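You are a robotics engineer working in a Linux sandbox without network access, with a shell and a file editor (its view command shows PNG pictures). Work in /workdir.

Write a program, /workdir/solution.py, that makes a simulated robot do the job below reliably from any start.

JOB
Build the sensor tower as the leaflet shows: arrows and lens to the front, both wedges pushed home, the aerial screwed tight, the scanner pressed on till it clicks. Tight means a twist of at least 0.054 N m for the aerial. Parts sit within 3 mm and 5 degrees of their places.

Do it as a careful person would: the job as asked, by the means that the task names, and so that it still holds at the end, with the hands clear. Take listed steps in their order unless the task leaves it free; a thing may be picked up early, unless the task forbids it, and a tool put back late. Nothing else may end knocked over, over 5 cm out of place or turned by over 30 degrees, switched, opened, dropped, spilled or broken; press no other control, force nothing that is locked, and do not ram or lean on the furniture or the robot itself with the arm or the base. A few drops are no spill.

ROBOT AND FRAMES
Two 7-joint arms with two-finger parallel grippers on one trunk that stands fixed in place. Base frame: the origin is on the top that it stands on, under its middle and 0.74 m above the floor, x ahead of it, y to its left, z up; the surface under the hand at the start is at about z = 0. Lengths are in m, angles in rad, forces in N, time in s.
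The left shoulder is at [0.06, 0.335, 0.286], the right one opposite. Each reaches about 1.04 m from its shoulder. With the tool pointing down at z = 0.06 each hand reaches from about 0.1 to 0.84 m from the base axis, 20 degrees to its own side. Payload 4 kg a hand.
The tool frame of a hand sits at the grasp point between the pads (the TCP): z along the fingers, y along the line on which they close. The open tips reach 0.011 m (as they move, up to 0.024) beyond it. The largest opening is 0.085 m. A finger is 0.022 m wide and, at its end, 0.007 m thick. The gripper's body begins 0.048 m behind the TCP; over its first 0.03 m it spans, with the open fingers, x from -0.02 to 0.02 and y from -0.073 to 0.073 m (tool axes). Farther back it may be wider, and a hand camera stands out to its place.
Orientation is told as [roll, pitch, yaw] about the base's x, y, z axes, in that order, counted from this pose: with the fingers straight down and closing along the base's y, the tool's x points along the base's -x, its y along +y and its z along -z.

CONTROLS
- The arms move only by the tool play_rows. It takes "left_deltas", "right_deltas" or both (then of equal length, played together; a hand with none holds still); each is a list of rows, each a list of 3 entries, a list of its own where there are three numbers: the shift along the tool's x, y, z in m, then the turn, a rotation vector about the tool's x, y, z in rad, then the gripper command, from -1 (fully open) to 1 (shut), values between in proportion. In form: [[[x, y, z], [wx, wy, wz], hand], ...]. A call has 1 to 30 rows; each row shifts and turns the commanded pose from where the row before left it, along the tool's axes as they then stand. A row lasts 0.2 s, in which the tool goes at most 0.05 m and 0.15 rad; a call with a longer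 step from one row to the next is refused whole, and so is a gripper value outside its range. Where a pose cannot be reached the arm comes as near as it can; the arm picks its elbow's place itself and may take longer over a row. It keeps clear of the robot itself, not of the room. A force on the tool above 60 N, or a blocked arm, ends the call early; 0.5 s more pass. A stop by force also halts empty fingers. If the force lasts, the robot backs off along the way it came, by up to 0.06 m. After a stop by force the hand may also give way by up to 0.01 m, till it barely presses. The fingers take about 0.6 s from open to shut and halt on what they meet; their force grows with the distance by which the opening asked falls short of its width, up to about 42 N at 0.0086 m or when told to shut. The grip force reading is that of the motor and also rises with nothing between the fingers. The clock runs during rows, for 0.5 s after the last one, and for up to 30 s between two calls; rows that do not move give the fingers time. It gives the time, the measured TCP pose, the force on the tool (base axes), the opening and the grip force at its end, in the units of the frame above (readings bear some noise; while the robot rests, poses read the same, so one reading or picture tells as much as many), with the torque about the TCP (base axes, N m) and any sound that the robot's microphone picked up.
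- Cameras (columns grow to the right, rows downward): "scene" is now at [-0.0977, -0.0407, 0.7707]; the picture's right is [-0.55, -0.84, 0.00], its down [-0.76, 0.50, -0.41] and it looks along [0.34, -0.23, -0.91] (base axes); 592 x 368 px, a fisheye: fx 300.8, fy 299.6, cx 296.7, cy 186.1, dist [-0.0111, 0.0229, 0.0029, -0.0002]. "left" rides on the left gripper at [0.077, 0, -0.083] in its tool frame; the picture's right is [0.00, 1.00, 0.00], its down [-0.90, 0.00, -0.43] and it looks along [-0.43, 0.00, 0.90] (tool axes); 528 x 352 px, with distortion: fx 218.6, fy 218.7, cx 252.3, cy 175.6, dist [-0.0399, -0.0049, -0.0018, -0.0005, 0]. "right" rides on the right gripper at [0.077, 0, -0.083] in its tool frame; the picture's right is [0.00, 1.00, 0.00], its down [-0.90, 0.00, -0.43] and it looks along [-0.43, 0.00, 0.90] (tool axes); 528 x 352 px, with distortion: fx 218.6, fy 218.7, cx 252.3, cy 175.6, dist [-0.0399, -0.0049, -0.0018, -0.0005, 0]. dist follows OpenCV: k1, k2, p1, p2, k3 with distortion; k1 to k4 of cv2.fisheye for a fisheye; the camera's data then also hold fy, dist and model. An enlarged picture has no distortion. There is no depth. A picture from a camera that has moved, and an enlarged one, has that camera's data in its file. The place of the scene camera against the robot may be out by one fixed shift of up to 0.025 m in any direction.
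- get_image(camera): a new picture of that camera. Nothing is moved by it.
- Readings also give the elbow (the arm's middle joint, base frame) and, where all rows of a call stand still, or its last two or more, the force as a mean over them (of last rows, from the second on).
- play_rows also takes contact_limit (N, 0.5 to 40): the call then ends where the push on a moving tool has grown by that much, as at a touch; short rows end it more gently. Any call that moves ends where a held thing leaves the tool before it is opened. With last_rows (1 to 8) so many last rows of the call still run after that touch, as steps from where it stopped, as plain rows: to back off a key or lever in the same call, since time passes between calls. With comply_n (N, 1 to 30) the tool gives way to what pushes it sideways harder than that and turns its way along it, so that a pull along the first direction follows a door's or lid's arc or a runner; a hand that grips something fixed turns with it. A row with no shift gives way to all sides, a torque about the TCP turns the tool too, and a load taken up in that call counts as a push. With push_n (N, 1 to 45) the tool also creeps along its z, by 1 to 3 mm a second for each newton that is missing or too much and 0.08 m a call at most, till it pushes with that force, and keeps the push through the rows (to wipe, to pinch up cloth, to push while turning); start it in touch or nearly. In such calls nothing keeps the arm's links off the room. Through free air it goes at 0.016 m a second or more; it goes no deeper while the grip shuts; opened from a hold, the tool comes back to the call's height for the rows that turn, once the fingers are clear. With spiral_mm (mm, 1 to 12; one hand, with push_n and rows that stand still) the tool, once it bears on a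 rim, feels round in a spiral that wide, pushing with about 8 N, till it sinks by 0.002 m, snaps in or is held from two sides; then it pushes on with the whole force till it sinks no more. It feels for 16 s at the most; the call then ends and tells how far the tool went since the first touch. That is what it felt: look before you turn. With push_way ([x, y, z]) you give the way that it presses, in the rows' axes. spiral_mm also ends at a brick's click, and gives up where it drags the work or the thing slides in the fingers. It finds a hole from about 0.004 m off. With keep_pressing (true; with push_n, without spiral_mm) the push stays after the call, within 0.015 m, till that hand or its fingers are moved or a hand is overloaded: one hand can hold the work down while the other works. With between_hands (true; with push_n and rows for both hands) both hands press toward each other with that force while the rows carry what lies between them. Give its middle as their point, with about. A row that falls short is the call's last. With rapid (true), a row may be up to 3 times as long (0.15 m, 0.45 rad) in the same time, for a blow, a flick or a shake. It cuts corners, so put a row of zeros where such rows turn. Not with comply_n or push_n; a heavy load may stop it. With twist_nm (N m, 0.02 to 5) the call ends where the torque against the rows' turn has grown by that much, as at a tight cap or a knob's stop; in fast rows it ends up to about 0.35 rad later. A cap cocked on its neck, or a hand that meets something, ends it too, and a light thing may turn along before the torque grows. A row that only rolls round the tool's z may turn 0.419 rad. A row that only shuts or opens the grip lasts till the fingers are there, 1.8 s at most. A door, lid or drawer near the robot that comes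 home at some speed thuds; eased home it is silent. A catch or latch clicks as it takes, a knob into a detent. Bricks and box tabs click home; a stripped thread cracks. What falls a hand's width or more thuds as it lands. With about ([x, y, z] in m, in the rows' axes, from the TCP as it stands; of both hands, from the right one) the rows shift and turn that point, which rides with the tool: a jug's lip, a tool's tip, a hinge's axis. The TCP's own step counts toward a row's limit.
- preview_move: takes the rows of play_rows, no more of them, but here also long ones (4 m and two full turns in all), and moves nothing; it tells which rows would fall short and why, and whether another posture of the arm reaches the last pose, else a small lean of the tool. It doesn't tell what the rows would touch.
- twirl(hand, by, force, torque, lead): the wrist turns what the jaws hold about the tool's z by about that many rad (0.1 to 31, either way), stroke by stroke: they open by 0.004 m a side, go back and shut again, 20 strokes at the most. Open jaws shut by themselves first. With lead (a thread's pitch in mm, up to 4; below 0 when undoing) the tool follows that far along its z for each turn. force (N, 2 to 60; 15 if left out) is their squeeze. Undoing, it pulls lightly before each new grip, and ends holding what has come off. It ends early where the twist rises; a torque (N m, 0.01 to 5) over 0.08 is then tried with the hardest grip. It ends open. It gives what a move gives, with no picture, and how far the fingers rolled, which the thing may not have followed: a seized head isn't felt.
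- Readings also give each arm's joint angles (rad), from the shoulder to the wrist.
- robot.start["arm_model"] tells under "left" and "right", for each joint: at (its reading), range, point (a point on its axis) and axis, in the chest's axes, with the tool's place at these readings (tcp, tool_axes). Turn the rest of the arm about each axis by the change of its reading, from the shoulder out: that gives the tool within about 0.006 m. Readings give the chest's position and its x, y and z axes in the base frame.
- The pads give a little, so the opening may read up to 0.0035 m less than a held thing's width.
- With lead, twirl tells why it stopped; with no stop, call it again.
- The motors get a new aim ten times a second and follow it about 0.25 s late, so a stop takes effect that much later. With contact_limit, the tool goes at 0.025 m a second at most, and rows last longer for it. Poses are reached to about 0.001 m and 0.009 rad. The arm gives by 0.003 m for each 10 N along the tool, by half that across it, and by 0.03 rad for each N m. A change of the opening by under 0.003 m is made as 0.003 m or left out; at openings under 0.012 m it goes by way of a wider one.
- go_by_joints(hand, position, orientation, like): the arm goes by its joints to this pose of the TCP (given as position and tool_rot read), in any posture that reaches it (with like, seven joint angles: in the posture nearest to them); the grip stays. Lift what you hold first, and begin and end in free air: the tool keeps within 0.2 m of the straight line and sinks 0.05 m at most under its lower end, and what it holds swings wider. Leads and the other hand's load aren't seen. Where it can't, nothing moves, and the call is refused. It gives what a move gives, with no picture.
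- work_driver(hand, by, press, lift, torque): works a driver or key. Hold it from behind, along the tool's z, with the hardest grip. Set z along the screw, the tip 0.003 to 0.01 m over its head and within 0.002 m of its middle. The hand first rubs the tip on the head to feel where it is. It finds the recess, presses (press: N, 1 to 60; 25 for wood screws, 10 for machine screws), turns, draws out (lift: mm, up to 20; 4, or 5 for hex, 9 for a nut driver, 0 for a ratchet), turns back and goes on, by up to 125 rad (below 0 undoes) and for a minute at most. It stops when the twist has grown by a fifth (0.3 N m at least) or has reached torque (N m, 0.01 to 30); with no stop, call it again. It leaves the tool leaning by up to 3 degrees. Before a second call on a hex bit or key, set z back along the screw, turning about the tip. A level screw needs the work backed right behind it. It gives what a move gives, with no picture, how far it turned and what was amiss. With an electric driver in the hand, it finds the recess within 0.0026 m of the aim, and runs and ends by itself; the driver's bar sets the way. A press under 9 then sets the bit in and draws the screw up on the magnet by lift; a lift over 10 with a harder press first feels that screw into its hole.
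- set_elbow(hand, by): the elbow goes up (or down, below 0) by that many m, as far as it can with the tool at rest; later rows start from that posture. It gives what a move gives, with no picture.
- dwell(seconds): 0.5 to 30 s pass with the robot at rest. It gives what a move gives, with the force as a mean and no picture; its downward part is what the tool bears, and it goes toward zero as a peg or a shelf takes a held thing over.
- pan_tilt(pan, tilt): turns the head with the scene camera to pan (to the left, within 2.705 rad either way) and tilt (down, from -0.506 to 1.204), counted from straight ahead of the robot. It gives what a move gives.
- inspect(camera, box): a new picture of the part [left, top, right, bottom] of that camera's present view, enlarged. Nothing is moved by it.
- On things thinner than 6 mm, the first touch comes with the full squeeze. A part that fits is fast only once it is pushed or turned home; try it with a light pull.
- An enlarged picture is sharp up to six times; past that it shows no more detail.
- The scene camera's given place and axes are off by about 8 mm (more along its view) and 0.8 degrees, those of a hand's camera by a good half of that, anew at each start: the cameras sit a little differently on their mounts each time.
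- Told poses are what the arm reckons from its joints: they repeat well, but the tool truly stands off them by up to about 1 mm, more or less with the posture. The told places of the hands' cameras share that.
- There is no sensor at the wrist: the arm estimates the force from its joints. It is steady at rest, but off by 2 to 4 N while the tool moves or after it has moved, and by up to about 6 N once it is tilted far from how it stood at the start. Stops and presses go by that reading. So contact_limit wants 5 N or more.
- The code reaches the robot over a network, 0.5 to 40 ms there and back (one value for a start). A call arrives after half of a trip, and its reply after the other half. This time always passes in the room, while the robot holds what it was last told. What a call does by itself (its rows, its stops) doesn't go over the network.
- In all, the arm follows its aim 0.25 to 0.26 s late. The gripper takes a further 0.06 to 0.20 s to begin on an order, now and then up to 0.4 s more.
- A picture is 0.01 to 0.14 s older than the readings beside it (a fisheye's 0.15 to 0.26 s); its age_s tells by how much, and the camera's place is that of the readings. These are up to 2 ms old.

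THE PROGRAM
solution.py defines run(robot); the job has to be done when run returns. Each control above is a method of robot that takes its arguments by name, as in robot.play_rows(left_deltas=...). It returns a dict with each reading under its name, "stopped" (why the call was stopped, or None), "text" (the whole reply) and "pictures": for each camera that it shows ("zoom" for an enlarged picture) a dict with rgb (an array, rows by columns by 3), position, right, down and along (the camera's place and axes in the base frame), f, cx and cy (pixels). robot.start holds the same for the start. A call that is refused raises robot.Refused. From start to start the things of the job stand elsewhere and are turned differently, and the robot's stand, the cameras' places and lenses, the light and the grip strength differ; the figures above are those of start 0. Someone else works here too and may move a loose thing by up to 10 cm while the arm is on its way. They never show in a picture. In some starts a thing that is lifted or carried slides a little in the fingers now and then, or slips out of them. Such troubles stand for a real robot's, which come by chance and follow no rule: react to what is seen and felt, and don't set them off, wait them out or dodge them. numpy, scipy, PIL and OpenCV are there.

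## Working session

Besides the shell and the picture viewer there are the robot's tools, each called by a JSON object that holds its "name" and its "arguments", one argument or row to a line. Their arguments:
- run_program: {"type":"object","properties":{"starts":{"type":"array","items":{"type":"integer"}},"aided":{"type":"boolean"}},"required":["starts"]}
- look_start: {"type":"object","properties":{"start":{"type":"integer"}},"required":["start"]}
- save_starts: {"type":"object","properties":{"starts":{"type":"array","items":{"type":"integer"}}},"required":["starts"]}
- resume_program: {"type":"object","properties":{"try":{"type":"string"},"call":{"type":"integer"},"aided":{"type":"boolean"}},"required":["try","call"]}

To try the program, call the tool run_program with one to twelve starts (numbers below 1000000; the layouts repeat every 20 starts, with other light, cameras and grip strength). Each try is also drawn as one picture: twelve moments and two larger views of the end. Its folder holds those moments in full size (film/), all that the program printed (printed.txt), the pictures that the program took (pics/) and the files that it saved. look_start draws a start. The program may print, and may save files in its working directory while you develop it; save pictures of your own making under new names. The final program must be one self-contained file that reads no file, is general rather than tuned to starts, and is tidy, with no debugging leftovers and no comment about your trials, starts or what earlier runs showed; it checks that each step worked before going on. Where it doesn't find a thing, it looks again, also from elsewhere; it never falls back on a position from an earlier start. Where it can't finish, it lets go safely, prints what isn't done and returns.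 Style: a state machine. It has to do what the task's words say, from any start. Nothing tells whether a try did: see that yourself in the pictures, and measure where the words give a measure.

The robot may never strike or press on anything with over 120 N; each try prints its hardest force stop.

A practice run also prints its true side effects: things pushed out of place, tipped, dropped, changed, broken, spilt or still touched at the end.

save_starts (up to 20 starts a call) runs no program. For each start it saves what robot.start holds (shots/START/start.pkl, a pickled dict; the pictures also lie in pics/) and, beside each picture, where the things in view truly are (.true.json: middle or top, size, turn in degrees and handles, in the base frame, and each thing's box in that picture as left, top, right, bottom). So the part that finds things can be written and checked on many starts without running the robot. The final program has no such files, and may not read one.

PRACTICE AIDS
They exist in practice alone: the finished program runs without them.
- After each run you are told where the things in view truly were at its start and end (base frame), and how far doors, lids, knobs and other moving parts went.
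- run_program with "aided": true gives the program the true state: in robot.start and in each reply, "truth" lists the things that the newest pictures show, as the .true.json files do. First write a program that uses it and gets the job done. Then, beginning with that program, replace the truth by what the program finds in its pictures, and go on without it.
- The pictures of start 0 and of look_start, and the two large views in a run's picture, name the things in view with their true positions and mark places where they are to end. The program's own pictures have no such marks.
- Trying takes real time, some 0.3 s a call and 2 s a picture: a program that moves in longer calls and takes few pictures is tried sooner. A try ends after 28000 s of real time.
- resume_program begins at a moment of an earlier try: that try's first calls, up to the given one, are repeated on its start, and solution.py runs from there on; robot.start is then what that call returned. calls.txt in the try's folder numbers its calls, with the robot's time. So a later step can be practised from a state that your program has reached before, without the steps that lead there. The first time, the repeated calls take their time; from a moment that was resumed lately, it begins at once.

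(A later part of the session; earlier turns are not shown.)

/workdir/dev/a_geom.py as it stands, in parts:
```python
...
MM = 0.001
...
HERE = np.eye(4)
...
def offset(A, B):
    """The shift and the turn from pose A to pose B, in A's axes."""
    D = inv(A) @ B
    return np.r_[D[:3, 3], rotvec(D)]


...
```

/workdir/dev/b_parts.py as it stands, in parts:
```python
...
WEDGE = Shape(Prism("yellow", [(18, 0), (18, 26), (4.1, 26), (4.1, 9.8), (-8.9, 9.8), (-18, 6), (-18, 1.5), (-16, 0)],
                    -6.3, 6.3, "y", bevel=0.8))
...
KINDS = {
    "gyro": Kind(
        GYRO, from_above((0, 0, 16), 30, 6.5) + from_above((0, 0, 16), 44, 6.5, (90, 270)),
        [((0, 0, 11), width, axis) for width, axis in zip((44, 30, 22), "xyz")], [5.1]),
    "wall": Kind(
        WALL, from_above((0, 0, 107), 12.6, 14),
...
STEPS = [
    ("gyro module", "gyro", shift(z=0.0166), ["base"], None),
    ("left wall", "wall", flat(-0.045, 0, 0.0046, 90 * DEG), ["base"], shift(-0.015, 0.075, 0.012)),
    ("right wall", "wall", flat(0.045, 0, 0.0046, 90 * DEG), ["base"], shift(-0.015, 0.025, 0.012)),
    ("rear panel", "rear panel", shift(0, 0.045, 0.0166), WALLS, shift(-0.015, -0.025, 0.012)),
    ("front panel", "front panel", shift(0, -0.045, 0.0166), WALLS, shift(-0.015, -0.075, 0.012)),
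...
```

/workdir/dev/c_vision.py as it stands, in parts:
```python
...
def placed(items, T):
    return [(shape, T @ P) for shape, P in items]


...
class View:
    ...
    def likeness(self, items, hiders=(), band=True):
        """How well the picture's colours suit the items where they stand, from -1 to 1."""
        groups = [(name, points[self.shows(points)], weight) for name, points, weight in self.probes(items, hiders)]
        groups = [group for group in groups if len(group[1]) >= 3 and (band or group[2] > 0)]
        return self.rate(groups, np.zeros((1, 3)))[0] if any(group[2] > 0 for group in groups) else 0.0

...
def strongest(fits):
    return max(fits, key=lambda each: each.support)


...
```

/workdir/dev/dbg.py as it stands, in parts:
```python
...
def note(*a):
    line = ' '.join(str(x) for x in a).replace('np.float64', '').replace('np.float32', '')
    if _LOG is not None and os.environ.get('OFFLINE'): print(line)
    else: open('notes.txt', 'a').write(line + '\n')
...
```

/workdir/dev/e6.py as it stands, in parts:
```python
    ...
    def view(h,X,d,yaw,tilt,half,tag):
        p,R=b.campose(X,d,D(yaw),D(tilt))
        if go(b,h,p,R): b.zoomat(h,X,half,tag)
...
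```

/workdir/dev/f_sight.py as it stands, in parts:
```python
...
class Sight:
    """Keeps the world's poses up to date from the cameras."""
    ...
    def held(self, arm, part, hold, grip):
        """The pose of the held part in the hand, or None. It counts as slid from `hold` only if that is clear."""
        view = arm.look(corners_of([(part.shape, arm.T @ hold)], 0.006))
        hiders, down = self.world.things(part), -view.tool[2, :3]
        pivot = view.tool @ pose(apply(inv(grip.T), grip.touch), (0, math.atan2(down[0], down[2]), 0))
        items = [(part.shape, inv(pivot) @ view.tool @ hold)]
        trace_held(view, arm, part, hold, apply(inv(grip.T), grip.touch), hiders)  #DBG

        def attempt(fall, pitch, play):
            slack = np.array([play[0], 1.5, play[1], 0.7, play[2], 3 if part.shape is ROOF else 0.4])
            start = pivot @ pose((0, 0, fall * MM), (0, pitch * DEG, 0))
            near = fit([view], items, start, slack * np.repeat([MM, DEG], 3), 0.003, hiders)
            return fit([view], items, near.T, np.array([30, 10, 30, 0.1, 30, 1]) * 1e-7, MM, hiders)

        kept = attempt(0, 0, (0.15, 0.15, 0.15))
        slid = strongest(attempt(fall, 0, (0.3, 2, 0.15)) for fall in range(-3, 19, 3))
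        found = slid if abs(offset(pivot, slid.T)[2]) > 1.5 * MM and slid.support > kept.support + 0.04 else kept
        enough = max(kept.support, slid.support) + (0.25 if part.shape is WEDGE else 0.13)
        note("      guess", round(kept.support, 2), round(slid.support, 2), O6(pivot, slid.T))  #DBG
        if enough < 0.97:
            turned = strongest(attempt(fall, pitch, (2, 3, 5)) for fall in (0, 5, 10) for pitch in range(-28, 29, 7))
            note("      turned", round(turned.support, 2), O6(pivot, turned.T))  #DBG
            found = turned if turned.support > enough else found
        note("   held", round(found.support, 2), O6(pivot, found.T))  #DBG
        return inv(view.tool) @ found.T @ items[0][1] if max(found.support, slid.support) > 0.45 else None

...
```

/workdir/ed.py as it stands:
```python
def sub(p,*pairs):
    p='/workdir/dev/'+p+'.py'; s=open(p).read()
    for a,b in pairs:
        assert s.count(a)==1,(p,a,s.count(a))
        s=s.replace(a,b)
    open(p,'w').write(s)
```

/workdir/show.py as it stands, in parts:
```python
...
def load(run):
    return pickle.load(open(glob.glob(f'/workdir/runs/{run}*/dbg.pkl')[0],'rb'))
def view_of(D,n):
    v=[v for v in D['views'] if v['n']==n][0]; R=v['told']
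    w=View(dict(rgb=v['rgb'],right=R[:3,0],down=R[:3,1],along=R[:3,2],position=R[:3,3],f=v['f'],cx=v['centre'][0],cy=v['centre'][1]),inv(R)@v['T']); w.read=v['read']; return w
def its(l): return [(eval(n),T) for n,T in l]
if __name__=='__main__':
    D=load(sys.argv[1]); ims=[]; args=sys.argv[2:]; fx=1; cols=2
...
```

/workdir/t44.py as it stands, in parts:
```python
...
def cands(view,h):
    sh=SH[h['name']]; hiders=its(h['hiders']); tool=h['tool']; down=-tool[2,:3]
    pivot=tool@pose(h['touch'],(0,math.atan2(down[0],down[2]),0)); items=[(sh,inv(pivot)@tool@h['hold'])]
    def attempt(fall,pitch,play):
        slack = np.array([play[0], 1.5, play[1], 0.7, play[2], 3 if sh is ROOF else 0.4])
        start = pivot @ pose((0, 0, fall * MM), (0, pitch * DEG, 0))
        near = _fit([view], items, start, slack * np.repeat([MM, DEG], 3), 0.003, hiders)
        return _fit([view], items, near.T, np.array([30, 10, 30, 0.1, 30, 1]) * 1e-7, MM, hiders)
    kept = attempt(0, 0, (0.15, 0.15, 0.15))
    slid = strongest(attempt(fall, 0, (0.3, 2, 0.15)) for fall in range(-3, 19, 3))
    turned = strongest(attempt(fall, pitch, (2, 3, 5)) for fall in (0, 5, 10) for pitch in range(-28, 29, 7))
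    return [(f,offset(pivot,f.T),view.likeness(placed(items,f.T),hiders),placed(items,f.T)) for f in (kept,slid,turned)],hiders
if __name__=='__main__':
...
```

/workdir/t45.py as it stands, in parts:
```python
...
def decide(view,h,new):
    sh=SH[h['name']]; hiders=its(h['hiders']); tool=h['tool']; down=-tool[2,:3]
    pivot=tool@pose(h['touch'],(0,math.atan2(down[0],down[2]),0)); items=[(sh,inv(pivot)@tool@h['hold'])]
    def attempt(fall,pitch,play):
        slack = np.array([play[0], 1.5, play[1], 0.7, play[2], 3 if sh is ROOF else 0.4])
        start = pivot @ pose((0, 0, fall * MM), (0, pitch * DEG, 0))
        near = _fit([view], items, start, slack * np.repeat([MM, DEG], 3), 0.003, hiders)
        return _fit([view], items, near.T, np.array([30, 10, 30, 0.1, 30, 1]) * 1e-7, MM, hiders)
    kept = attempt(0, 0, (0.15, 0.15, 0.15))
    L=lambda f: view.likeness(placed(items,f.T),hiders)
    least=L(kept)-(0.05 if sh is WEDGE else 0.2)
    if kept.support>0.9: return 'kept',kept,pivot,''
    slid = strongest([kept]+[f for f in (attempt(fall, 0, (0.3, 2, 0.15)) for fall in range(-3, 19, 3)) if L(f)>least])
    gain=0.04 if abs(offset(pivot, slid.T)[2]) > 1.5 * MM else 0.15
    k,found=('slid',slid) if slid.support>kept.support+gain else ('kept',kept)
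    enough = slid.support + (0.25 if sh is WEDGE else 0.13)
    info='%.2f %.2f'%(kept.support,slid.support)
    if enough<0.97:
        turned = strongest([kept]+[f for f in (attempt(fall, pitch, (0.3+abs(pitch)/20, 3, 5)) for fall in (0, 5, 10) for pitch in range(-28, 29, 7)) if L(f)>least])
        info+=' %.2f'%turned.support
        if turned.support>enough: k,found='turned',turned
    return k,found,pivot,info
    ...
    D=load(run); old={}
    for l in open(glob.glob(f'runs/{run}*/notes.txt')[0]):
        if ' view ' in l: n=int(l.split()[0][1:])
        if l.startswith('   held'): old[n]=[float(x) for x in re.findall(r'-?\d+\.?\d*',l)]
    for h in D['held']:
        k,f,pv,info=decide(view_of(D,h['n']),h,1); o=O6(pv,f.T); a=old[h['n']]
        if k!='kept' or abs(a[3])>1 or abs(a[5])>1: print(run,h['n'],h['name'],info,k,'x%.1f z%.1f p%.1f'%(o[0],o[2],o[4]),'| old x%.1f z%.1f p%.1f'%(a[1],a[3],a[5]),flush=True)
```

```bash
cd /workdir; python - <<'E'
exec(open('ed.py').read())
sub('f_sight',('''        kept = attempt(0, 0, (0.15, 0.15, 0.15))
        slid = strongest(attempt(fall, 0, (0.3, 2, 0.15)) for fall in range(-3, 19, 3))
        found = slid if abs(offset(pivot, slid.T)[2]) > 1.5 * MM and slid.support > kept.support + 0.04 else kept
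        enough = max(kept.support, slid.support) + (0.25 if part.shape is WEDGE else 0.13)
''','''        def likeliest(fits):
            """A wedge's edges are easily mistaken for each other, so its colour has to speak for a change, too."""
            fits = [kept, *fits]
            colours = [view.likeness(placed(items, each.T), hiders) for each in fits]
            least = colours[0] + (0.03 if part.shape is WEDGE else -0.2)
            return strongest(each for each, colour in zip(fits, colours) if each is kept or colour > least)

        kept = attempt(0, 0, (0.15, 0.15, 0.15))
        falls = [attempt(fall, 0, (0.3, 2, 0.15)) for fall in range(-3, 19, 3)]
        slid = likeliest(falls)
        found = slid if abs(offset(pivot, slid.T)[2]) > 1.5 * MM and slid.support > kept.support + 0.04 else kept
        enough = slid.support + (0.25 if part.shape is WEDGE else 0.13)
'''),('''            turned = strongest(attempt(fall, pitch, (2, 3, 5)) for fall in (0, 5, 10) for pitch in range(-28, 29, 7))
''','''            turned = likeliest(attempt(fall, pitch, (0.3 + abs(pitch) / 20, 3, 5))
                               for fall in (0, 5, 10) for pitch in range(-28, 29, 7))
'''),("if max(found.support, slid.support) > 0.45 else None","if strongest([found, *falls]).support > 0.45 else None"))
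E
cat > t46.py <<'E'
exec(open('show.py').read().split("if __name__")[0])
import re,types
SH={s[0]:KINDS[s[1]].shape for s in STEPS}
out=[]
def note(*a): out.append(' '.join(map(str,a)))
def trace_held(*a): pass
for run in sys.argv[1:]:
    D=load(run); old={}
    for l in open(glob.glob(f'runs/{run}*/notes.txt')[0]):
        if ' view ' in l: n=int(l.split()[0][1:])
        if l.startswith('   held'): old[n]=[float(x) for x in re.findall(r'-?\d+\.?\d*',l)]
    for h in D['held']:
        if not ('wedge' in h['name'] or 'aerial' in h['name']): continue
        v=view_of(D,h['n']); v.tool=h['tool']; N=types.SimpleNamespace
        s=Sight(None,N(things=lambda p:its(h['hiders']))); out.clear()
        r=s.held(N(look=lambda p:v,T=h['tool']),N(shape=SH[h['name']]),h['hold'],N(T=HERE,touch=h['touch']))
        o=[float(x) for x in re.findall(r'-?\d+\.?\d*',out[-1].replace('np.float64',''))]; a=old[h['n']]
        if r is None or max(abs(o[3]),abs(o[5]),abs(a[3]),abs(a[5]))>1: print(run,h['n'],h['name'],r is None and 'NONE' or '','%.2f x%.1f z%.1f p%.1f'%(o[0],o[1],o[3],o[5]),'| old x%.1f z%.1f p%.1f'%(a[1],a[3],a[5]),flush=True)
E
R=$(ls runs | grep -E "^02[5-8]_"); A=$(echo "$R" | awk 'NR%2'); B=$(echo "$R" | awk 'NR%2==0'); export OMP_NUM_THREADS=1 OPENBLAS_NUM_THREADS=1; (python t46.py $A > o1.txt 2>&1 & python t46.py $B > o2.txt 2>&1; wait); cat o1.txt o2.txt | sort | cut -c1-120
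```

```text
025_start13 303 left wedge  0.80 x-0.3 z-1.6 p-0.1 | old x-0.3 z-1.6 p-0.1
025_start15 260 left wedge  0.71 x-0.3 z2.8 p0.1 | old x-0.3 z2.8 p0.1
025_start15 264 left wedge  0.73 x-0.3 z3.2 p0.0 | old x-0.3 z3.2 p0.0
025_start15 268 left wedge  0.63 x-0.1 z-0.1 p-0.0 | old x0.0 z12.9 p-0.0
025_start16 426 aerial  0.62 x-0.1 z15.0 p-0.0 | old x-0.1 z15.0 p-0.0
025_start16 430 aerial  0.80 x-0.1 z10.3 p-0.0 | old x-0.1 z10.3 p-0.0
025_start17 283 right wedge  0.56 x0.0 z0.0 p0.1 | old x-0.2 z15.9 p-0.1
025_start17 316 aerial  0.63 x-0.2 z12.6 p-0.0 | old x-0.2 z12.6 p-0.0
025_start17 324 aerial  0.62 x0.1 z9.1 p0.0 | old x0.1 z9.1 p0.0
026_start103 290 right wedge  0.68 x-0.8 z0.2 p-0.3 | old x-0.5 z1.9 p-0.3
026_start108 320 left wedge  0.66 x-0.1 z-0.1 p0.0 | old x1.6 z-2.1 p1.2
026_start114 208 left wedge  0.99 x-0.7 z4.7 p5.8 | old x-0.8 z4.8 p5.8
026_start114 248 right wedge  0.61 x0.1 z0.1 p0.0 | old x-0.2 z14.5 p-0.0
026_start119 353 left wedge  0.89 x-0.3 z1.7 p0.0 | old x-0.3 z1.7 p0.0
026_start119 396 left wedge  0.59 x-0.2 z0.3 p0.1 | old x1.1 z3.6 p-0.1
026_start119 413 left wedge  0.75 x0.1 z1.7 p0.1 | old x0.1 z1.7 p0.1
026_start119 421 left wedge  0.64 x0.0 z0.0 p0.0 | old x0.7 z-1.7 p1.4
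026_start119 453 right wedge  0.70 x0.1 z0.1 p-0.0 | old x1.8 z-1.6 p0.0
027_start120 578 left wedge  0.65 x-0.5 z0.1 p-0.3 | old x-0.1 z2.4 p-0.3
027_start125 341 left wedge  0.85 x-0.0 z-0.6 p-2.6 | old x-0.0 z-0.6 p-2.6
027_start125 382 right wedge  0.94 x-0.1 z13.6 p-0.1 | old x-0.1 z13.6 p-0.1
027_start127 345 right wedge  0.47 x0.1 z0.0 p0.0 | old x1.7 z-1.5 p-1.3
027_start129 335 aerial  0.67 x-0.2 z15.5 p-0.0 | old x-0.2 z15.5 p-0.0
027_start129 351 aerial  0.87 x-0.1 z13.6 p-0.1 | old x-0.1 z13.6 p-0.1
028_start132 281 aerial  0.74 x-0.0 z-0.1 p-0.0 | old x1.8 z-2.2 p-2.1
028_start140 215 left wedge  0.62 x0.1 z0.1 p0.1 | old x-3.7 z2.4 p11.3
028_start142 273 aerial  0.67 x0.2 z3.1 p0.0 | old x3.3 z-1.9 p-1.0
028_start146 245 right wedge  0.76 x-0.5 z-0.3 p0.0 | old x-0.1 z-1.5 p0.1
028_start150 241 right wedge  0.74 x-0.0 z0.0 p0.0 | old x0.0 z15.8 p-0.0
028_start150 250 right wedge  0.82 x-1.6 z9.4 p-23.5 | old x-1.5 z9.2 p-23.4
```

```bash
cd /workdir; cp -r dev bak/dev_1430; cat dev/hdr.py dev/a_geom.py dev/b_parts.py
```

```text
import collections
import functools
import heapq
import itertools
import math

import cv2
import numpy as np
from scipy import ndimage
from scipy.optimize import least_squares
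from scipy.sparse.csgraph import dijkstra
from scipy.spatial.transform import Rotation


# ---------------------------------------------------------------- geometry
# A pose is a 4x4 matrix. Shapes are drawn in mm; everything else is in m.

MM = 0.001
DEG = math.pi / 180
UP = np.array([0.0, 0.0, 1.0])
HERE = np.eye(4)


def pose(at=(0, 0, 0), turn=(0, 0, 0)):
    """A pose from a place and a rotation vector."""
    return frame(at, cv2.Rodrigues(np.array(turn, float))[0])


def frame(at, axes):
    T = np.eye(4)
    T[:3, :3], T[:3, 3] = axes, at
    return T


def shift(x=0.0, y=0.0, z=0.0):
    return frame((x, y, z), np.eye(3))


def turn(x=0.0, y=0.0, z=0.0):
    return pose(turn=(x, y, z))


def flat(x, y, z, yaw):
    return pose((x, y, z), (0, 0, yaw))


def about(point, by):
    """A turn by a rotation vector about a point."""
    return pose(point, by) @ shift(*-point)


def inv(T):
    return frame(-T[:3, :3].T @ T[:3, 3], T[:3, :3].T)


def apply(T, points):
    return np.asarray(points) @ T[:3, :3].T + T[:3, 3]


def rotvec(T):
    return Rotation.from_matrix(T[:3, :3]).as_rotvec()


def offset(A, B):
    """The shift and the turn from pose A to pose B, in A's axes."""
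    D = inv(A) @ B
    return np.r_[D[:3, 3], rotvec(D)]


def moved(T, by):
    """The pose that lies at this offset from T."""
    return T @ pose(by[:3], by[3:])


def apart(A, B):
    """The distance and the angle between two poses."""
    by = offset(A, B)
    return np.linalg.norm(by[:3]), np.linalg.norm(by[3:])


def line(start, goal, step=0.008):
    """Poses from start to goal, at most a step (and three times as many rad) apart."""
    whole = offset(start, goal)
    count = math.ceil(max(np.linalg.norm(whole[:3]), np.linalg.norm(whole[3:]) / 3, 1e-9) / step)
    return [moved(start, whole * k / count) for k in range(count + 1)]


def yaw_of(T):
    return math.atan2(T[1, 0], T[0, 0])


def levelled(T):
    return flat(*T[:2, 3], 0, yaw_of(T))


def lean_of(T):
    return math.acos(np.clip(T[2, 2], -1, 1))


def wrap(angle):
    return (angle + math.pi) % (2 * math.pi) - math.pi


def unit(v):
    return v / (np.linalg.norm(v, axis=-1, keepdims=True) + 1e-12)


def bare(points):
    """Points as balls of no size."""
    return np.c_[points, np.zeros(len(points))]


def rect(x0, x1, y0, y1, radius=0.0):
    if not radius:
        return [(x0, y0), (x1, y0), (x1, y1), (x0, y1)]
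    r = radius
    centres = [(x1 - r, y0 + r), (x1 - r, y1 - r), (x0 + r, y1 - r), (x0 + r, y0 + r)]
    return [(x + r * math.cos(a), y + r * math.sin(a)) for k, (x, y) in enumerate(centres)
            for a in np.linspace(k - 1, k, 5) * math.pi / 2]


def disc(radius, x=0.0, y=0.0, sides=32):
    return [(x + radius * math.sin(a), y + radius * math.cos(a))
            for a in np.arange(sides) * 2 * math.pi / sides]


def mirrored(half):
    """A whole outline from its half at x > 0."""
    return list(half) + [(-x, y) for x, y in reversed(half) if x]


class Prism:
    """An outline with holes, drawn out along the x, y or z axis; with no depth it is a print.
    With a soft top, the edge round that shows only on the silhouette."""

    AXES = {"z": np.eye(3), "y": np.eye(3)[:, [0, 2, 1]], "x": np.eye(3)[:, [1, 2, 0]]}

    def __init__(self, colour, outline, low, high, axis="z", holes=(), bevel=0.0, soft_top=False):
        self.colour, self.axes, self.bevel, self.soft_top = colour, self.AXES[axis], bevel * MM, soft_top
        self.low, self.high, self.solid = low * MM, high * MM, high > low
        self.rings = []
        for k, ring in enumerate([outline, *holes]):
            anticlockwise = cv2.contourArea(np.float32(ring), True) > 0
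            self.rings.append(MM * np.array(ring if anticlockwise == (k == 0) else ring[::-1], float))
        self.starts = np.vstack(self.rings)
        self.ends = np.vstack([np.roll(ring, -1, 0) for ring in self.rings])
        self.box = np.c_[[self.starts.min(0), self.starts.max(0)], [self.low, self.high]]

    def edges(self):
        """Rows of: start, end, the normals of the two faces, bevel, whether it lies in a smooth face."""
        rows = []
        for ring in self.rings:
            run = unit(np.roll(ring, -1, 0) - ring)
            out = np.c_[run[:, 1], -run[:, 0], np.zeros(len(ring))]
            for i, (a, b) in enumerate(zip(ring, np.roll(ring, -1, 0))):
                if not self.solid:
                    rows.append([*a, self.high, *b, self.high, *UP, *unit(UP + 1e-3 * out[i]), 0, 0])
                    continue
                rows.append([*a, self.high, *b, self.high, *UP, *out[i], self.bevel, self.soft_top])
                rows.append([*a, self.low, *b, self.low, *-UP, *out[i], self.bevel, 0])
                convex = run[i - 1, 0] * run[i, 1] > run[i - 1, 1] * run[i, 0]
                smooth = run[i - 1] @ run[i] > 0.85
                rows.append([*a, self.low, *a, self.high, *out[i - 1], *out[i],
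                             self.bevel * (convex and not smooth), smooth])
        rows = np.array(rows, float)
        rows[:, :12] = (rows[:, :12].reshape(-1, 3) @ self.axes.T).reshape(-1, 12)
        return rows

    def skin(self, spacing):
        """Evenly spread rows of a point on the faces and its normal."""
        def spread(a, b):
            n = max(1, round(np.linalg.norm(b - a) / spacing))
            return np.linspace(a, b, 2 * n + 1)[1::2]

        grid = np.array(list(itertools.product(*(spread(*self.box[:, k]) for k in (0, 1)))))
        caps = [(self.high, UP), (self.low, -UP)][:1 + self.solid]
        rows = [[*p, z, *normal] for p in grid[self.covers(grid)] for z, normal in caps]
        if self.solid:
            run = self.ends - self.starts
            passed = np.cumsum(np.linalg.norm(run, axis=1))
            for s in spread(0.0, passed[-1]):
                k = np.searchsorted(passed, s)
                way = unit(run[k])
                rows += [[*self.ends[k] - way * (passed[k] - s), z, way[1], -way[0], 0]
                         for z in spread(self.low, self.high)]
        return (np.reshape(rows, (-1, 3)) @ self.axes.T).reshape(-1, 6)

    def covers(self, flat_points):
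        """Which points of the outline's plane lie in the outline."""
        p, a, b = flat_points[:, None], self.starts, self.ends
        spans = (a[:, 1] > p[..., 1]) != (b[:, 1] > p[..., 1])
        x = a[:, 0] + (p[..., 1] - a[:, 1]) * (b[:, 0] - a[:, 0]) / (b[:, 1] - a[:, 1] + 1e-15)
        return (spans & (p[..., 0] < x)).sum(1) % 2 == 1

    def distance(self, points, radii):
        """How far these balls are from the prism; below 0 where they reach into it."""
        p = points @ self.axes
        beyond = np.maximum(self.box[0] - p, p - self.box[1])
        gap = np.linalg.norm(np.maximum(beyond, 0), axis=1) - radii
        near = np.flatnonzero(gap < 0.03)
        if len(near):
            run, to = self.ends - self.starts, p[near, None, :2] - self.starts
            along = np.clip((to * run).sum(2) / (run * run).sum(1), 0, 1)
            side = np.linalg.norm(to - along[..., None] * run, axis=2).min(1)
            both = np.c_[np.where(self.covers(p[near, :2]), -side, side), beyond[near, 2]]
            gap[near] = np.linalg.norm(np.maximum(both, 0), axis=1) + np.minimum(both.max(1), 0) - radii[near]
        return gap

    def blocks(self, points, eye):
        """Which lines of sight from the points to the eye pass through this prism."""
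        def side(origin, way, q):
            return way[..., 0] * (q[..., 1] - origin[..., 1]) - way[..., 1] * (q[..., 0] - origin[..., 0])

        hit = np.zeros(len(points), bool)
        p = points @ self.axes
        sight = eye @ self.axes - p
        t = (self.box[:, None] - p) / np.where(np.abs(sight) < 1e-9, 1e-9, sight)
        enter, leave = np.maximum(t.min(0).max(1), 0), np.minimum(t.max(0).min(1), 1)
        near = np.flatnonzero(enter <= leave)
        if len(near):
            u, v = ((p[near, :2] + sight[near, :2] * at[near, None])[:, None] for at in (enter, leave))
            a, b = self.starts, self.ends
            crosses = (side(a, b - a, u) * side(a, b - a, v) < 0) & (side(u, v - u, a) * side(u, v - u, b) < 0)
            hit[near] = crosses.any(1) | self.covers((u + v)[:, 0] / 2)
        return hit


class Shape:
    """A thing made of prisms; the first one gives its main colour."""

    def __init__(self, *prisms):
        self.prisms, self.colour = prisms, prisms[0].colour
        rows = np.vstack([prism.edges() for prism in prisms])
        self.a, self.b, self.n1, self.n2 = (rows[:, k:k + 3] for k in (0, 3, 6, 9))
        self.bevel, self.smooth = rows[:, 12], rows[:, 13] > 0
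        self.box = np.array([np.minimum(self.a, self.b).min(0), np.maximum(self.a, self.b).max(0)])
        self.middle, self.radius = self.box.mean(0), np.linalg.norm(np.ptp(self.box, axis=0)) / 2
        self.corners = np.array(list(itertools.product(*self.box.T)))

    def skin(self):
        """Points spread over the faces, their normals and their colours."""
        rows = [prism.skin(min(self.radius / 7, np.ptp(prism.box, axis=0).max() / (5 if prism.solid else 12)))
                for prism in self.prisms]
        colours = np.concatenate([[prism.colour] * len(r) for prism, r in zip(self.prisms, rows)])
        return *np.hsplit(np.vstack(rows), 2), colours

    def cloud(self):
        """Points that cover the faces densely."""
        return np.vstack([prism.skin(2 * MM)[:, :3] for prism in self.prisms])

    def wire(self):
        """Points on the edges, one in each cell of a 6 mm grid."""
        edge, part = self.along_edges(4 * MM)
        points = np.vstack([self.a, self.a[edge] + (self.b - self.a)[edge] * part[:, None]])
        return points[np.unique(np.round(points / (6 * MM)), axis=0, return_index=True)[1]]

    def distance(self, points, radii):
        return np.min([prism.distance(points, radii) for prism in self.prisms if prism.solid], axis=0)

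    def blocks(self, points, eye):
        return np.any([prism.blocks(points, eye) for prism in self.prisms], axis=0)

    def along_edges(self, spacing):
        """Evenly spread places on the edges, as edge numbers and fractions."""
        counts = np.maximum(1, np.round(np.linalg.norm(self.b - self.a, axis=1) / spacing)).astype(int)
        edge = np.repeat(np.arange(len(counts)), counts)
        return edge, (np.arange(len(edge)) - (np.cumsum(counts) - counts)[edge] + 0.5) / counts[edge]

    def outline(self, spacing, eye):
        """Points on the edges that show from the eye, the edges' directions, the ways out of the thing,
        and which points lie on the silhouette."""
        edge, part = self.along_edges(spacing)
        run = self.b[edge] - self.a[edge]
        length = np.linalg.norm(run, axis=1)
        point, run = self.a[edge] + run * part[:, None], unit(run)
        n1, n2, sight = self.n1[edge], self.n2[edge], unit(eye - point)
        face1, face2 = (n1 * sight).sum(1) > 0, (n2 * sight).sum(1) > 0
        rim = face1 != face2
        mid, across = unit(n1 + n2), unit(np.cross(run, sight))
        across *= np.where((across * np.where(rim[:, None], mid, n2 - n1)).sum(1) < 0, -1, 1)[:, None]
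        inset = mid / (mid * n1).sum(1, keepdims=True)
        rounded = point + self.bevel[edge, None] * (np.where(rim[:, None], across, mid) - inset)
        sparse = np.diff(np.floor(np.cumsum(np.minimum(length / spacing, 1))), prepend=0) > 0
        shows = np.where(self.smooth[edge], rim, face1 | face2) & sparse
        shows[shows] = ~self.blocks((point + 0.25 * MM * (mid + sight))[shows], eye)
        return rounded[shows], run[shows], across[shows], rim[shows]


def block(x0, x1, y0, y1, z0, z1, colour="grey"):
    return Prism(colour, rect(x0, x1, y0, y1), z0, z1)


# ---------------------------------------------------------------- the kit
# Each shape has its foot at z = 0 and its front towards -y.

BASE = Shape(
    Prism("blue", rect(-95, 95, -85, 85, 10), 4, 16.6, bevel=0.3,
          holes=[rect(x - 6.9, x + 6.9, y - 12.75, y + 12.75) for x in (-45, 45) for y in (-21.1, 21.1)]),
    Prism("black", rect(-25.6, 25.6, -18.6, 18.6), 16.6, 21.7, holes=[rect(-22.6, 22.6, -15.6, 15.6)]),
    Prism("cream", mirrored([(0, -82), (9, -70), (3.2, -70), (3.2, -60)]), 16.65, 16.65))
GYRO = Shape(
    Prism("red", rect(-22, 22, -15, 15), 0, 22, bevel=1.0),
    Prism("white", mirrored([(0, -11), (9, 2), (3.1, 2), (3.1, 11.3)]), 22.05, 22.05))
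WALL = Shape(Prism("blue", mirrored(
    [(9.1, 12), (9.1, 1.5), (10.6, 0), (31.4, 0), (32.9, 1.5), (32.9, 12), (64, 12), (64, 82), (53.1, 82),
     (51.9, 80.8), (51.9, 46.5), (38.1, 46.5), (38.1, 80.8), (36.9, 82), (17.9, 82), (17.9, 114.7),
     (15.9, 116.7)]), -6.3, 6.3, "y", holes=[rect(-7, 7, 93.8, 104.5)], bevel=0.3))
PANEL_HALF = [(36.9, 0), (38.1, 1.2), (38.1, 35.5), (51.9, 35.5), (51.9, 1.2), (53.1, 0), (64, 0), (64, 69.9)]
REAR = Shape(Prism("blue", mirrored(PANEL_HALF), -6.3, 6.3, "y", holes=[rect(-22, 22, 40, 56.2, 3)], bevel=0.3))
FRONT = Shape(Prism("blue", mirrored(PANEL_HALF + [(14.8, 69.9), (13.6, 68.7), (13.6, 39.7)]), -6.3, 6.3, "y",
                    bevel=0.3))
CAMERA = Shape(
    Prism("grey", mirrored([(19.8, -13), (19.8, -0.7), (13.1, -0.7), (13.1, 13.05), (19.8, 13.05), (19.8, 18)]),
          0, 28.6, bevel=0.8),
    Prism("black", disc(8, 0, 11.5, 24), -18, -13, "y", bevel=0.8))
ROOF = Shape(
    Prism("blue", rect(-80, 80, -62, 62, 8), 0, 12.6, bevel=0.3,
          holes=[rect(x - 6.95, x + 6.95, -18.65, 18.65) for x in (-45, 45)]),
    Prism("black", disc(15.15), 12.6, 24, bevel=1.2),
    Prism("brass", disc(5.85, 56, 46, 6), 12.6, 16),
    Prism("brass", disc(3, 56, 46, 16), 16, 24.6, bevel=1.0))
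WEDGE = Shape(Prism("yellow", [(18, 0), (18, 26), (4.1, 26), (4.1, 9.8), (-8.9, 9.8), (-18, 6), (-18, 1.5), (-16, 0)],
                    -6.3, 6.3, "y", bevel=0.8))
AERIAL = Shape(
    *(Prism("black", disc(radius, sides=24), low, high, soft_top=True)
      for radius, low, high in ((5.7, 13, 28), (5.25, 26, 43.5), (3.9, 41, 64), (3.55, 62, 84), (2.1, 82, 85.5))),
    Prism("brass", disc(6.7, sides=24), 0, 13, bevel=0.5, soft_top=True))
SCANNER = Shape(
    Prism("black", disc(27), 0, 22.2, holes=[disc(15.4)]),
    Prism("black", disc(24.3), 22.2, 46.5, bevel=3.0),
    Prism("orange", disc(24.6), 24.1, 27.2))
HOLDER = Shape(
    block(-90, 90, -100, 100, 0, 12, "wood"),
    *(block(-51, 21, y + side - 4, y + side + 4, 12, 34, "wood") for y in (-75, -25, 25, 75) for side in (-11, 11)))
LEAFLET = Shape(Prism("white", [(-96.5, 0), (96.5, 0), (96.5, 3), (45, 265), (42, 265)], -210, 210, "x"))
TABLE = Shape(Prism("table", rect(-400, 400, -600, 600), 0, 0))
MARKS = {BASE: Shape(BASE.prisms[2]), GYRO: Shape(GYRO.prisms[1]), CAMERA: Shape(CAMERA.prisms[1]),
         ROOF: Shape(*ROOF.prisms[2:])}  # what tells a thing's way round


# The gripper, in the tool frame. The balls (x, y, z, radius) go round its body, its cameras and the wrist.
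FULL_GAP = 0.085
PALM = Shape(block(-21, 21, -32, 32, -78, -56))
DOWN = frame((0, 0, 0), np.diag([-1.0, 1.0, -1.0]))
HAND_BALLS = MM * np.array(
    [(0, y, -68, 21) for y in (-20, 0, 20)] + [(0, 0, z, 41) for z in (-112, -135)]
    + [(0, 0, z, 46) for z in range(-160, -300, -27)] + [(82, y, -98, 23) for y in (-8, 8)]
    + [(50, 0, -105, 20), (-42, 0, -100, 23)] + [(62, y, -154, 24) for y in (-28, 0, 28)], float)


def protrusion(gap):
    """How far the fingertips reach beyond the TCP at this opening."""
    return math.sqrt(0.05715 ** 2 - (gap / 2 - 0.0055) ** 2) - 0.0325


@functools.lru_cache(None)
def fingers(gap_mm):
    """Both fingers at this opening."""
    y, tip, shut = gap_mm / 2, protrusion(gap_mm * MM) / MM, 1 - gap_mm * MM / FULL_GAP
    knuckle = [(y + 2, tip - 37.5), (y + 14, tip - 37.5), (y + 31, tip - 47), (69 - 8 * shut, 26 * shut - 86),
               (64 - 6 * shut, 22 * shut - 94), (8, -90), (8, -72)]
    outlines = [(rect(y, y + 7, tip - 37.5, tip), 11), (rect(y + 7, y + 13, tip - 37.5, tip - 6.5), 7.5),
                (knuckle, 18), (knuckle, 6)]
    return Shape(*(Prism("black", [(side * a, b) for a, b in outline], -half, half, "x")
                   for outline, half in outlines for side in (-1, 1)))


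class Grip:
    """A way to hold a part: the middle of the pads' touch, the width between them, how far the fingertips
    go beyond that middle (all in mm), and the tool's axes."""

    def __init__(self, at, width, depth, axes, cost):
        self.touch, self.width, self.cost = np.array(at) * MM, width * MM, cost
        self.T = shift(*self.touch) @ axes @ shift(z=depth * MM - protrusion(self.width))


def from_above(at, width, depth, yaws=(0, 180), leans=(0, 12, -12, 24, -24, 36, -36), cost=0.0):
    return [Grip(at, width, depth, turn(z=yaw * DEG) @ turn(y=lean * DEG) @ DOWN, cost)
            for yaw in yaws for lean in leans]


def resting(shape, up):
    """The pose of a shape that lies on z = 0 with its middle over the origin and this side of it up."""
    R = frame((0, 0, 0), Rotation.align_vectors([UP], [up])[0].as_matrix())
    return shift(*-apply(R, shape.middle)[:2], -apply(R, shape.a)[:, 2].min()) @ R


def steep(tool):
    """Whether a hand at this pose leans too far to work over the table."""
    return tool[2, 2] > -math.cos(62 * DEG)


ROUND = range(0, 360, 15)
SIDES = [(0, 1, 0), (0, -1, 0), (1, 0, 0), (-1, 0, 0)]


class Kind:
    """What is the same for all parts of one kind.

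    grips: those it can be built in with; clamps: the places, widths and axes of further ones, to turn it over;
    entries: the distances (mm) from its seat at which it meets what takes it; way: its way in;
    stop: the distance (mm) from its seat at which it is still to be made fast;
    turns: the yaws at which it looks the same; sides: those that may be up when it is laid down."""

    def __init__(self, shape, grips, clamps, entries, way=(0, 0, -1), stop=0, turns=(0,), sides=SIDES):
        self.shape, self.grips, self.clamps, self.stop = shape, grips, clamps, stop * MM
        self.entries, self.way = np.array(entries) * MM, np.array(way, float)
        self.turns, self.round = [turn(z=yaw * DEG) for yaw in turns], len(turns) > 2
        self.rests = [resting(shape, up) for up in [UP, *sides]]
        self.lies = self.rests + [resting(shape, up) for up in [*SIDES, -UP]]

    def deepest(self, at, width, axes):
        """The deepest grip with these axes that keeps the hand off the part and the table, if it has enough hold."""
        hand = np.vstack([HAND_BALLS, bare(fingers(round(width) + 6).wire)])
        for depth in range(10, -14, -1):
            grip = Grip(at, width, depth, axes, 0.3)
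            if (all(steep(T @ grip.T) or apply(T @ grip.T, fingers(round(width)).wire)[:, 2].min() > 1.5 * MM
                    for T in self.lies)
                    and self.shape.distance(apply(grip.T, hand[:, :3]), hand[:, 3]).min() > 1.5 * MM):
                pad = MM * np.mgrid[-10:11:2, 0:1, -35:0:2].reshape(3, -1).T + (0, 0, protrusion(grip.width))
                gaps = [self.shape.distance(apply(grip.T, pad + (0, y, 0)), np.zeros(len(pad)))
                        for y in (-grip.width / 2, grip.width / 2)]
                area = 4 * np.sum(np.max(gaps, axis=0) < 0.8 * MM)
                grip.cost += 50 / (area + 1)
                return grip if area > 45 and np.min(gaps) > -0.5 * MM else None
        return None

    def all_grips(self):
        """The grips to build it in with, and those on its clamps from every side."""
        onto = {"x": turn(z=90 * DEG), "y": HERE, "z": turn(x=90 * DEG)}
        found = []
        for (at, width, axis), lean, flip in itertools.product(self.clamps, ROUND, (0, 180)):
            axes = onto[axis] @ turn(y=lean * DEG) @ turn(z=flip * DEG) @ DOWN
            grips = filter(None, (self.deepest(at + aside * axes[:3, 0], width, axes) for aside in (0, 5, -5)))
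            found += sorted(grips, key=lambda grip: grip.cost + 10 * np.linalg.norm(grip.touch - MM * np.array(at)))[:1]
        return self.grips + found


PANEL_CLAMPS = [((x, 0, 53), 12.6, "y") for x in (-48, 48)] + [((x, 0, 35), 70, "z") for x in (-57, -25, 25, 57)]
KINDS = {
    "gyro": Kind(
        GYRO, from_above((0, 0, 16), 30, 6.5) + from_above((0, 0, 16), 44, 6.5, (90, 270)),
        [((0, 0, 11), width, axis) for width, axis in zip((44, 30, 22), "xyz")], [5.1]),
    "wall": Kind(
        WALL, from_above((0, 0, 107), 12.6, 14),
        [((0, 0, 93), 35.8, "x")] + [((x, 0, 47), 70, "z") for x in (-58, 58)]
        + [((x, 0, 30), 12.6, "y") for x in (-50, 50)], [12], turns=(0, 180)),
    "rear panel": Kind(
        REAR, from_above((0, 0, 60), 12.6, 18), PANEL_CLAMPS + [((0, 0, 35), 70, "z")], [70, 34.5], turns=(0, 180)),
    "front panel": Kind(
        FRONT, from_above((0, 0, 33), 12.6, 7.5, leans=[0])
        + from_above((22, 0, 58), 12.6, 11, cost=0.7) + from_above((-22, 0, 58), 12.6, 11, cost=0.7),
        PANEL_CLAMPS, [70, 34.5], turns=(0, 180)),
    "camera": Kind(
        CAMERA, from_above((0, 2.5, 25), 31, 4),
        [((0, -3, 14.3), 39.6, "x"), ((0, 0, 11.5), 36, "y"), ((0, 2, 14.3), 28.6, "z")], [30], sides=SIDES[1:]),
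    "roof": Kind(ROOF, from_above((0, 0, 19), 30.3, 5, ROUND, [0]), [], [35], sides=[]),
    "wedge": Kind(
        WEDGE, from_above((16.5, 0, 16), 12.6, 9),
        [((10, 0, 11), 12.6, "y"), ((11, 0, 13), 26, "z"), ((11, 0, 22), 13.9, "x")],
        [22.1], way=(-1, 0, 0), stop=15, sides=SIDES[:2] + SIDES[3:]),
    "aerial": Kind(
        AERIAL, from_above((0, 0, 32), 11.6, 7, [0], [0]), [((0, 0, 19), 11.6, "y")],
        [8.6, 4], stop=4, turns=ROUND, sides=[(1, 0, 0.04)]),
    "scanner": Kind(
        SCANNER, from_above((0, 0, 37), 48.6, 8), [((0, 0, 15), 54, "y")],
        [11.5], stop=2, turns=ROUND, sides=[(1, 0, 0), (0, 0, -1)]),
}

PINCHES = from_above((4.7, 0, 17.5), 26.5, 5.5, (90, 270), (0, 15, -15))  # on a wedge's head and the tab before it

# The leaflet's steps in their order: name, kind, place on the base, what takes it, place on the holder.
WALLS = ["left wall", "right wall"]
STEPS = [
    ("gyro module", "gyro", shift(z=0.0166), ["base"], None),
    ("left wall", "wall", flat(-0.045, 0, 0.0046, 90 * DEG), ["base"], shift(-0.015, 0.075, 0.012)),
    ("right wall", "wall", flat(0.045, 0, 0.0046, 90 * DEG), ["base"], shift(-0.015, 0.025, 0.012)),
    ("rear panel", "rear panel", shift(0, 0.045, 0.0166), WALLS, shift(-0.015, -0.025, 0.012)),
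    ("front panel", "front panel", shift(0, -0.045, 0.0166), WALLS, shift(-0.015, -0.075, 0.012)),
    ("camera", "camera", shift(0, -0.0512, 0.0564), ["front panel"], None),
    ("roof", "roof", shift(z=0.0866), WALLS, None),
    ("left wedge", "wedge", flat(-0.0472, 0, 0.0992, 180 * DEG), ["left wall"], None),
    ("right wedge", "wedge", flat(0.0472, 0, 0.0992, 0), ["right wall"], None),
    ("aerial", "aerial", shift(0.056, 0.046, 0.1026), ["roof"], shift(0.077, 0.05, 0.012)),
    ("scanner", "scanner", shift(z=0.0992), ["roof"], None),
]
```

```bash
cd /workdir; cat dev/d_arm.py
```

```text
# ---------------------------------------------------------------- the robot

FOOT = Shape(Prism("grey", disc(53), 0, 45))
COLUMN = Shape(*FOOT.prisms, block(-70, 72, -23, 23, 45, 112),
               Prism("grey", [(12, 110), (-40, 110), (-200, 720), (-150, 720)], -23, 23, "y"))
STANDS = Shape(*(prism for y in (-330, 330)  # with the margin that the robot keeps from itself
                 for prism in (Prism("grey", disc(60, 60, y), 0, 230), block(0, 120, y - 75, y + 75, 230, 345))))


def hand_at(T, gap):
    return [(fingers(round(gap / MM)), T), (PALM, T)]


class Chain:
    """The kinematics of one arm, for many postures at once."""

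    UPPER, FORE, WRIST = 0.4208, 0.3143, 0.3095
    MARGINS = np.array([0.1, 0.1, 0.1, 0.04, 0.1, 0.08, 0.2])

    def __init__(self, model, chest):
        self.zero, self.limits = np.array(model["at"]), np.array(model["range"]).T
        self.points, self.axes = apply(chest, model["point"]), unit(np.array(model["axis"]) @ chest[:3, :3].T)
        self.tool = chest @ frame(model["tcp"], Rotation.from_matrix(np.array(model["tool_axes"]).T).as_matrix())

    def forward(self, q):
        """The tool's poses, and a point on each joint's axis with that axis."""
        R, t = np.tile(np.eye(3), (len(q), 1, 1)), np.zeros((len(q), 3))
        points, axes = [], []
        for point, axis, angle in zip(self.points, self.axes, (q - self.zero).T):
            points.append(R @ point + t)
            axes.append(R @ axis)
            R = R @ Rotation.from_rotvec(angle[:, None] * axis).as_matrix()
            t = points[-1] - R @ point
        T = np.tile(HERE, (len(q), 1, 1))
        T[:, :3, :3], T[:, :3, 3] = R, t
        return T @ self.tool, np.stack(points, 1), np.stack(axes, 1)

    def inverse(self, goals, swivel=0.0):
        """Elbow-up postures for these poses with the upper arm rolled by `swivel`, and which are reached."""
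        goals = np.array(goals)
        wrist = goals[:, :3, 3] - self.WRIST * goals[:, :3, 2] - self.points[1]
        span = np.clip(np.linalg.norm(wrist, axis=1), 0.15, 0.73)
        q = np.zeros((len(goals), 7))
        q[:, 0] = np.arctan2(wrist[:, 1], wrist[:, 0]) * self.axes[0, 2]
        q[:, 1] = (np.arctan2(np.hypot(wrist[:, 0], wrist[:, 1]), wrist[:, 2])
                   - np.arccos((self.UPPER ** 2 + span ** 2 - self.FORE ** 2) / (2 * self.UPPER * span)))
        q[:, 2] = swivel
        q[:, 3] = np.arccos((span ** 2 - self.UPPER ** 2 - self.FORE ** 2) / (2 * self.UPPER * self.FORE))
        q[:, 5] = math.pi - q[:, 1] - q[:, 3]
        T, _, axes = self.forward(q)
        q[:, 6] = np.arctan2((np.cross(T[:, :3, 0], goals[:, :3, 0]) * axes[:, 6]).sum(1),
                             (T[:, :3, 0] * goals[:, :3, 0]).sum(1))
        free = [0, 1, 3, 4, 5, 6]
        for _ in range(14):
            T, points, axes = self.forward(q)
            twist = Rotation.from_matrix(goals[:, :3, :3] @ T[:, :3, :3].transpose(0, 2, 1)).as_rotvec()
            error = np.c_[goals[:, :3, 3] - T[:, :3, 3], 0.3 * twist]
            if np.abs(error).max() < 1e-4:
                break
            J = np.concatenate([np.cross(axes, T[:, None, :3, 3] - points), 0.3 * axes], axis=2)[:, free]
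            step = np.linalg.solve(J @ J.transpose(0, 2, 1) + 1e-5 * np.eye(6), J @ error[..., None])[..., 0]
            q[:, free] += step * np.minimum(1, 0.5 / (np.abs(step).max(1, keepdims=True) + 1e-9))
        q = wrap(q)
        inside = np.all((q > self.limits[0] + self.MARGINS) & (q < self.limits[1] - self.MARGINS), axis=1)
        return q, inside & (np.abs(error).max(1) < 1e-3)

    def links(self, q):
        """Balls round the upper arm and the forearm."""
        points = self.forward(q)[1]
        centres = np.vstack([np.linspace(points[:, a], points[:, b], 8)[2 if a == 1 else 1:].reshape(-1, 3)
                             for a, b in ((1, 3), (3, 5))])
        return np.c_[centres, np.full(len(centres), 0.06)]


class Arm:
    """One arm with its gripper and camera. `aim` is the pose that it was last told to take."""

    SWIVELS = (0.0, 0.5, -0.5)
    PARKED = np.array([0.0, -0.45, 0.0, 1.65, 0.0, 0.65, 0.0])

    def __init__(self, link, name):
        self.link, self.name = link, name
        start = link.robot.start
        self.chain = Chain(start["arm_model"][name], frame(start["chest position"], np.array(start["chest axes"]).T))
        self.aim, self.lens, self.mount = self.T, inv(self.T) @ View(start["pictures"][name]).told, HERE
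        self.grip = 1.0 if self.reading("grip_force") > 5 else 1 - 2 * min(self.gap / FULL_GAP, 1)

    def reading(self, key):
        return np.array(self.link.reply[f"{self.name}_{key}"])

    @property
    def T(self):
        axes = Rotation.from_euler("xyz", self.reading("tool_rot")).as_matrix()
        return frame(self.reading("position"), axes) @ DOWN

    @property
    def q(self):
        return self.reading("joint angles")

    @property
    def gap(self):
        return float(self.reading("finger_gap"))

    @property
    def force(self):
        return self.reading("ft_force")

    def play(self, poses, **options):
        """Plays a row to each of these poses; true if they all ran."""
        for first in range(0, len(poses), 30):
            path = [self.aim, *poses[first:first + 30]]
            rows = [[*offset(A, B).reshape(2, 3).tolist(), self.grip] for A, B in zip(path, path[1:])]
            reply = self.link.call("play_rows", **{self.name + "_deltas": rows}, **options)
            self.aim = self.T if "push_n" in options else path[-1]
            if reply["stopped"]:
                passed = [T for A, B in zip(path, path[1:]) for T in line(A, B, 0.3 * MM)]
                self.aim = min(passed, key=lambda T: np.linalg.norm((T - self.T)[:3, 3]))
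                if apart(self.aim, self.T)[0] > 0.002:
                    self.aim = self.T
                return False
            note("      error", O6(self.aim, self.T))  #DBG
        return True

    def glide(self, *legs, **options):
        """Goes in straight lines; each leg is a pose and the step to take towards it in a row."""
        poses = [self.aim]
        for goal, step in legs:
            poses += line(poses[-1], goal, step)[1:]
        return self.play(poses[1:], **options)

    def stand(self, rows, **options):
        return self.play([self.aim] * rows, **options)

    def set_gap(self, gap):
        self.grip = float(1 - 2 * min(gap / FULL_GAP, 1))
        self.stand(1)

    def swing(self, q):
        """Goes by the joints to this posture; true if it got there."""
        goal = self.chain.forward(q[None])[0][0]
        angles = Rotation.from_matrix((goal @ DOWN)[:3, :3]).as_euler("xyz")
        reply = self.link.call("go_by_joints", hand=self.name, position=goal[:3, 3].tolist(),
                               orientation=angles.tolist(), like=q.tolist())
        self.aim = self.T if reply["stopped"] else goal
        return not reply["stopped"]

    def look(self, points=None):
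        """A picture from the hand, enlarged on these points, and the tool's pose in it."""
        view = self.link.enlarge(self.name, self.T @ self.lens @ self.mount, self.mount, points)
        view.tool = view.told @ inv(self.lens)
        view.robot = [*hand_at(view.tool, self.gap), (STANDS, HERE)]
        return view


class Link:
    """The calls to the robot, with its last readings, and whether a click has been heard."""

    def __init__(self, robot):
        self.robot, self.reply, self.clicked = robot, robot.start, False
        self.lenses = {name: (p["f"], np.array([p["cx"], p["cy"]]), np.array(p["rgb"].shape[1::-1]))
                       for name, p in robot.start["pictures"].items()}

    def call(self, control, **arguments):
        self.reply = getattr(self.robot, control)(**arguments)
        self.clicked |= any(word in str(self.reply.get("heard")) for word in ("snap", "click"))
        trace_call(self, control, arguments)  #DBG
        return self.reply

    def enlarge(self, camera, T, mount, points):
        """An undistorted picture round these points from the camera at T; with none, of all that it sees."""
        f, centre, size = self.lenses[camera]
        middle, half = size / 2, size / 2
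        if points is not None:
            local = apply(inv(T), points)
            uv = local[:, :2] / np.maximum(local[:, 2:], 0.02)
            if camera == "scene":
                radius = np.linalg.norm(uv, axis=1, keepdims=True) + 1e-9
                uv *= np.arctan(radius) / radius
            uv = np.clip(centre + f * uv, 0, size)
            middle = (uv.max(0) + uv.min(0)) / 2
            shape = np.ones(2) if camera == "scene" else size / size[1]
            half = np.minimum(shape * max(28, (np.ptp(uv, axis=0) / shape).max() / 2 + 6), size / 2)
            middle = np.clip(middle, half, size - half)
        box = np.r_[middle - half, middle + half].round().astype(int).tolist()
        reply = self.robot.inspect(camera=camera, box=box)
        view = View(reply["pictures"]["zoom"], mount)
        trace_view(self, camera, view, reply)  #DBG
        return view
```

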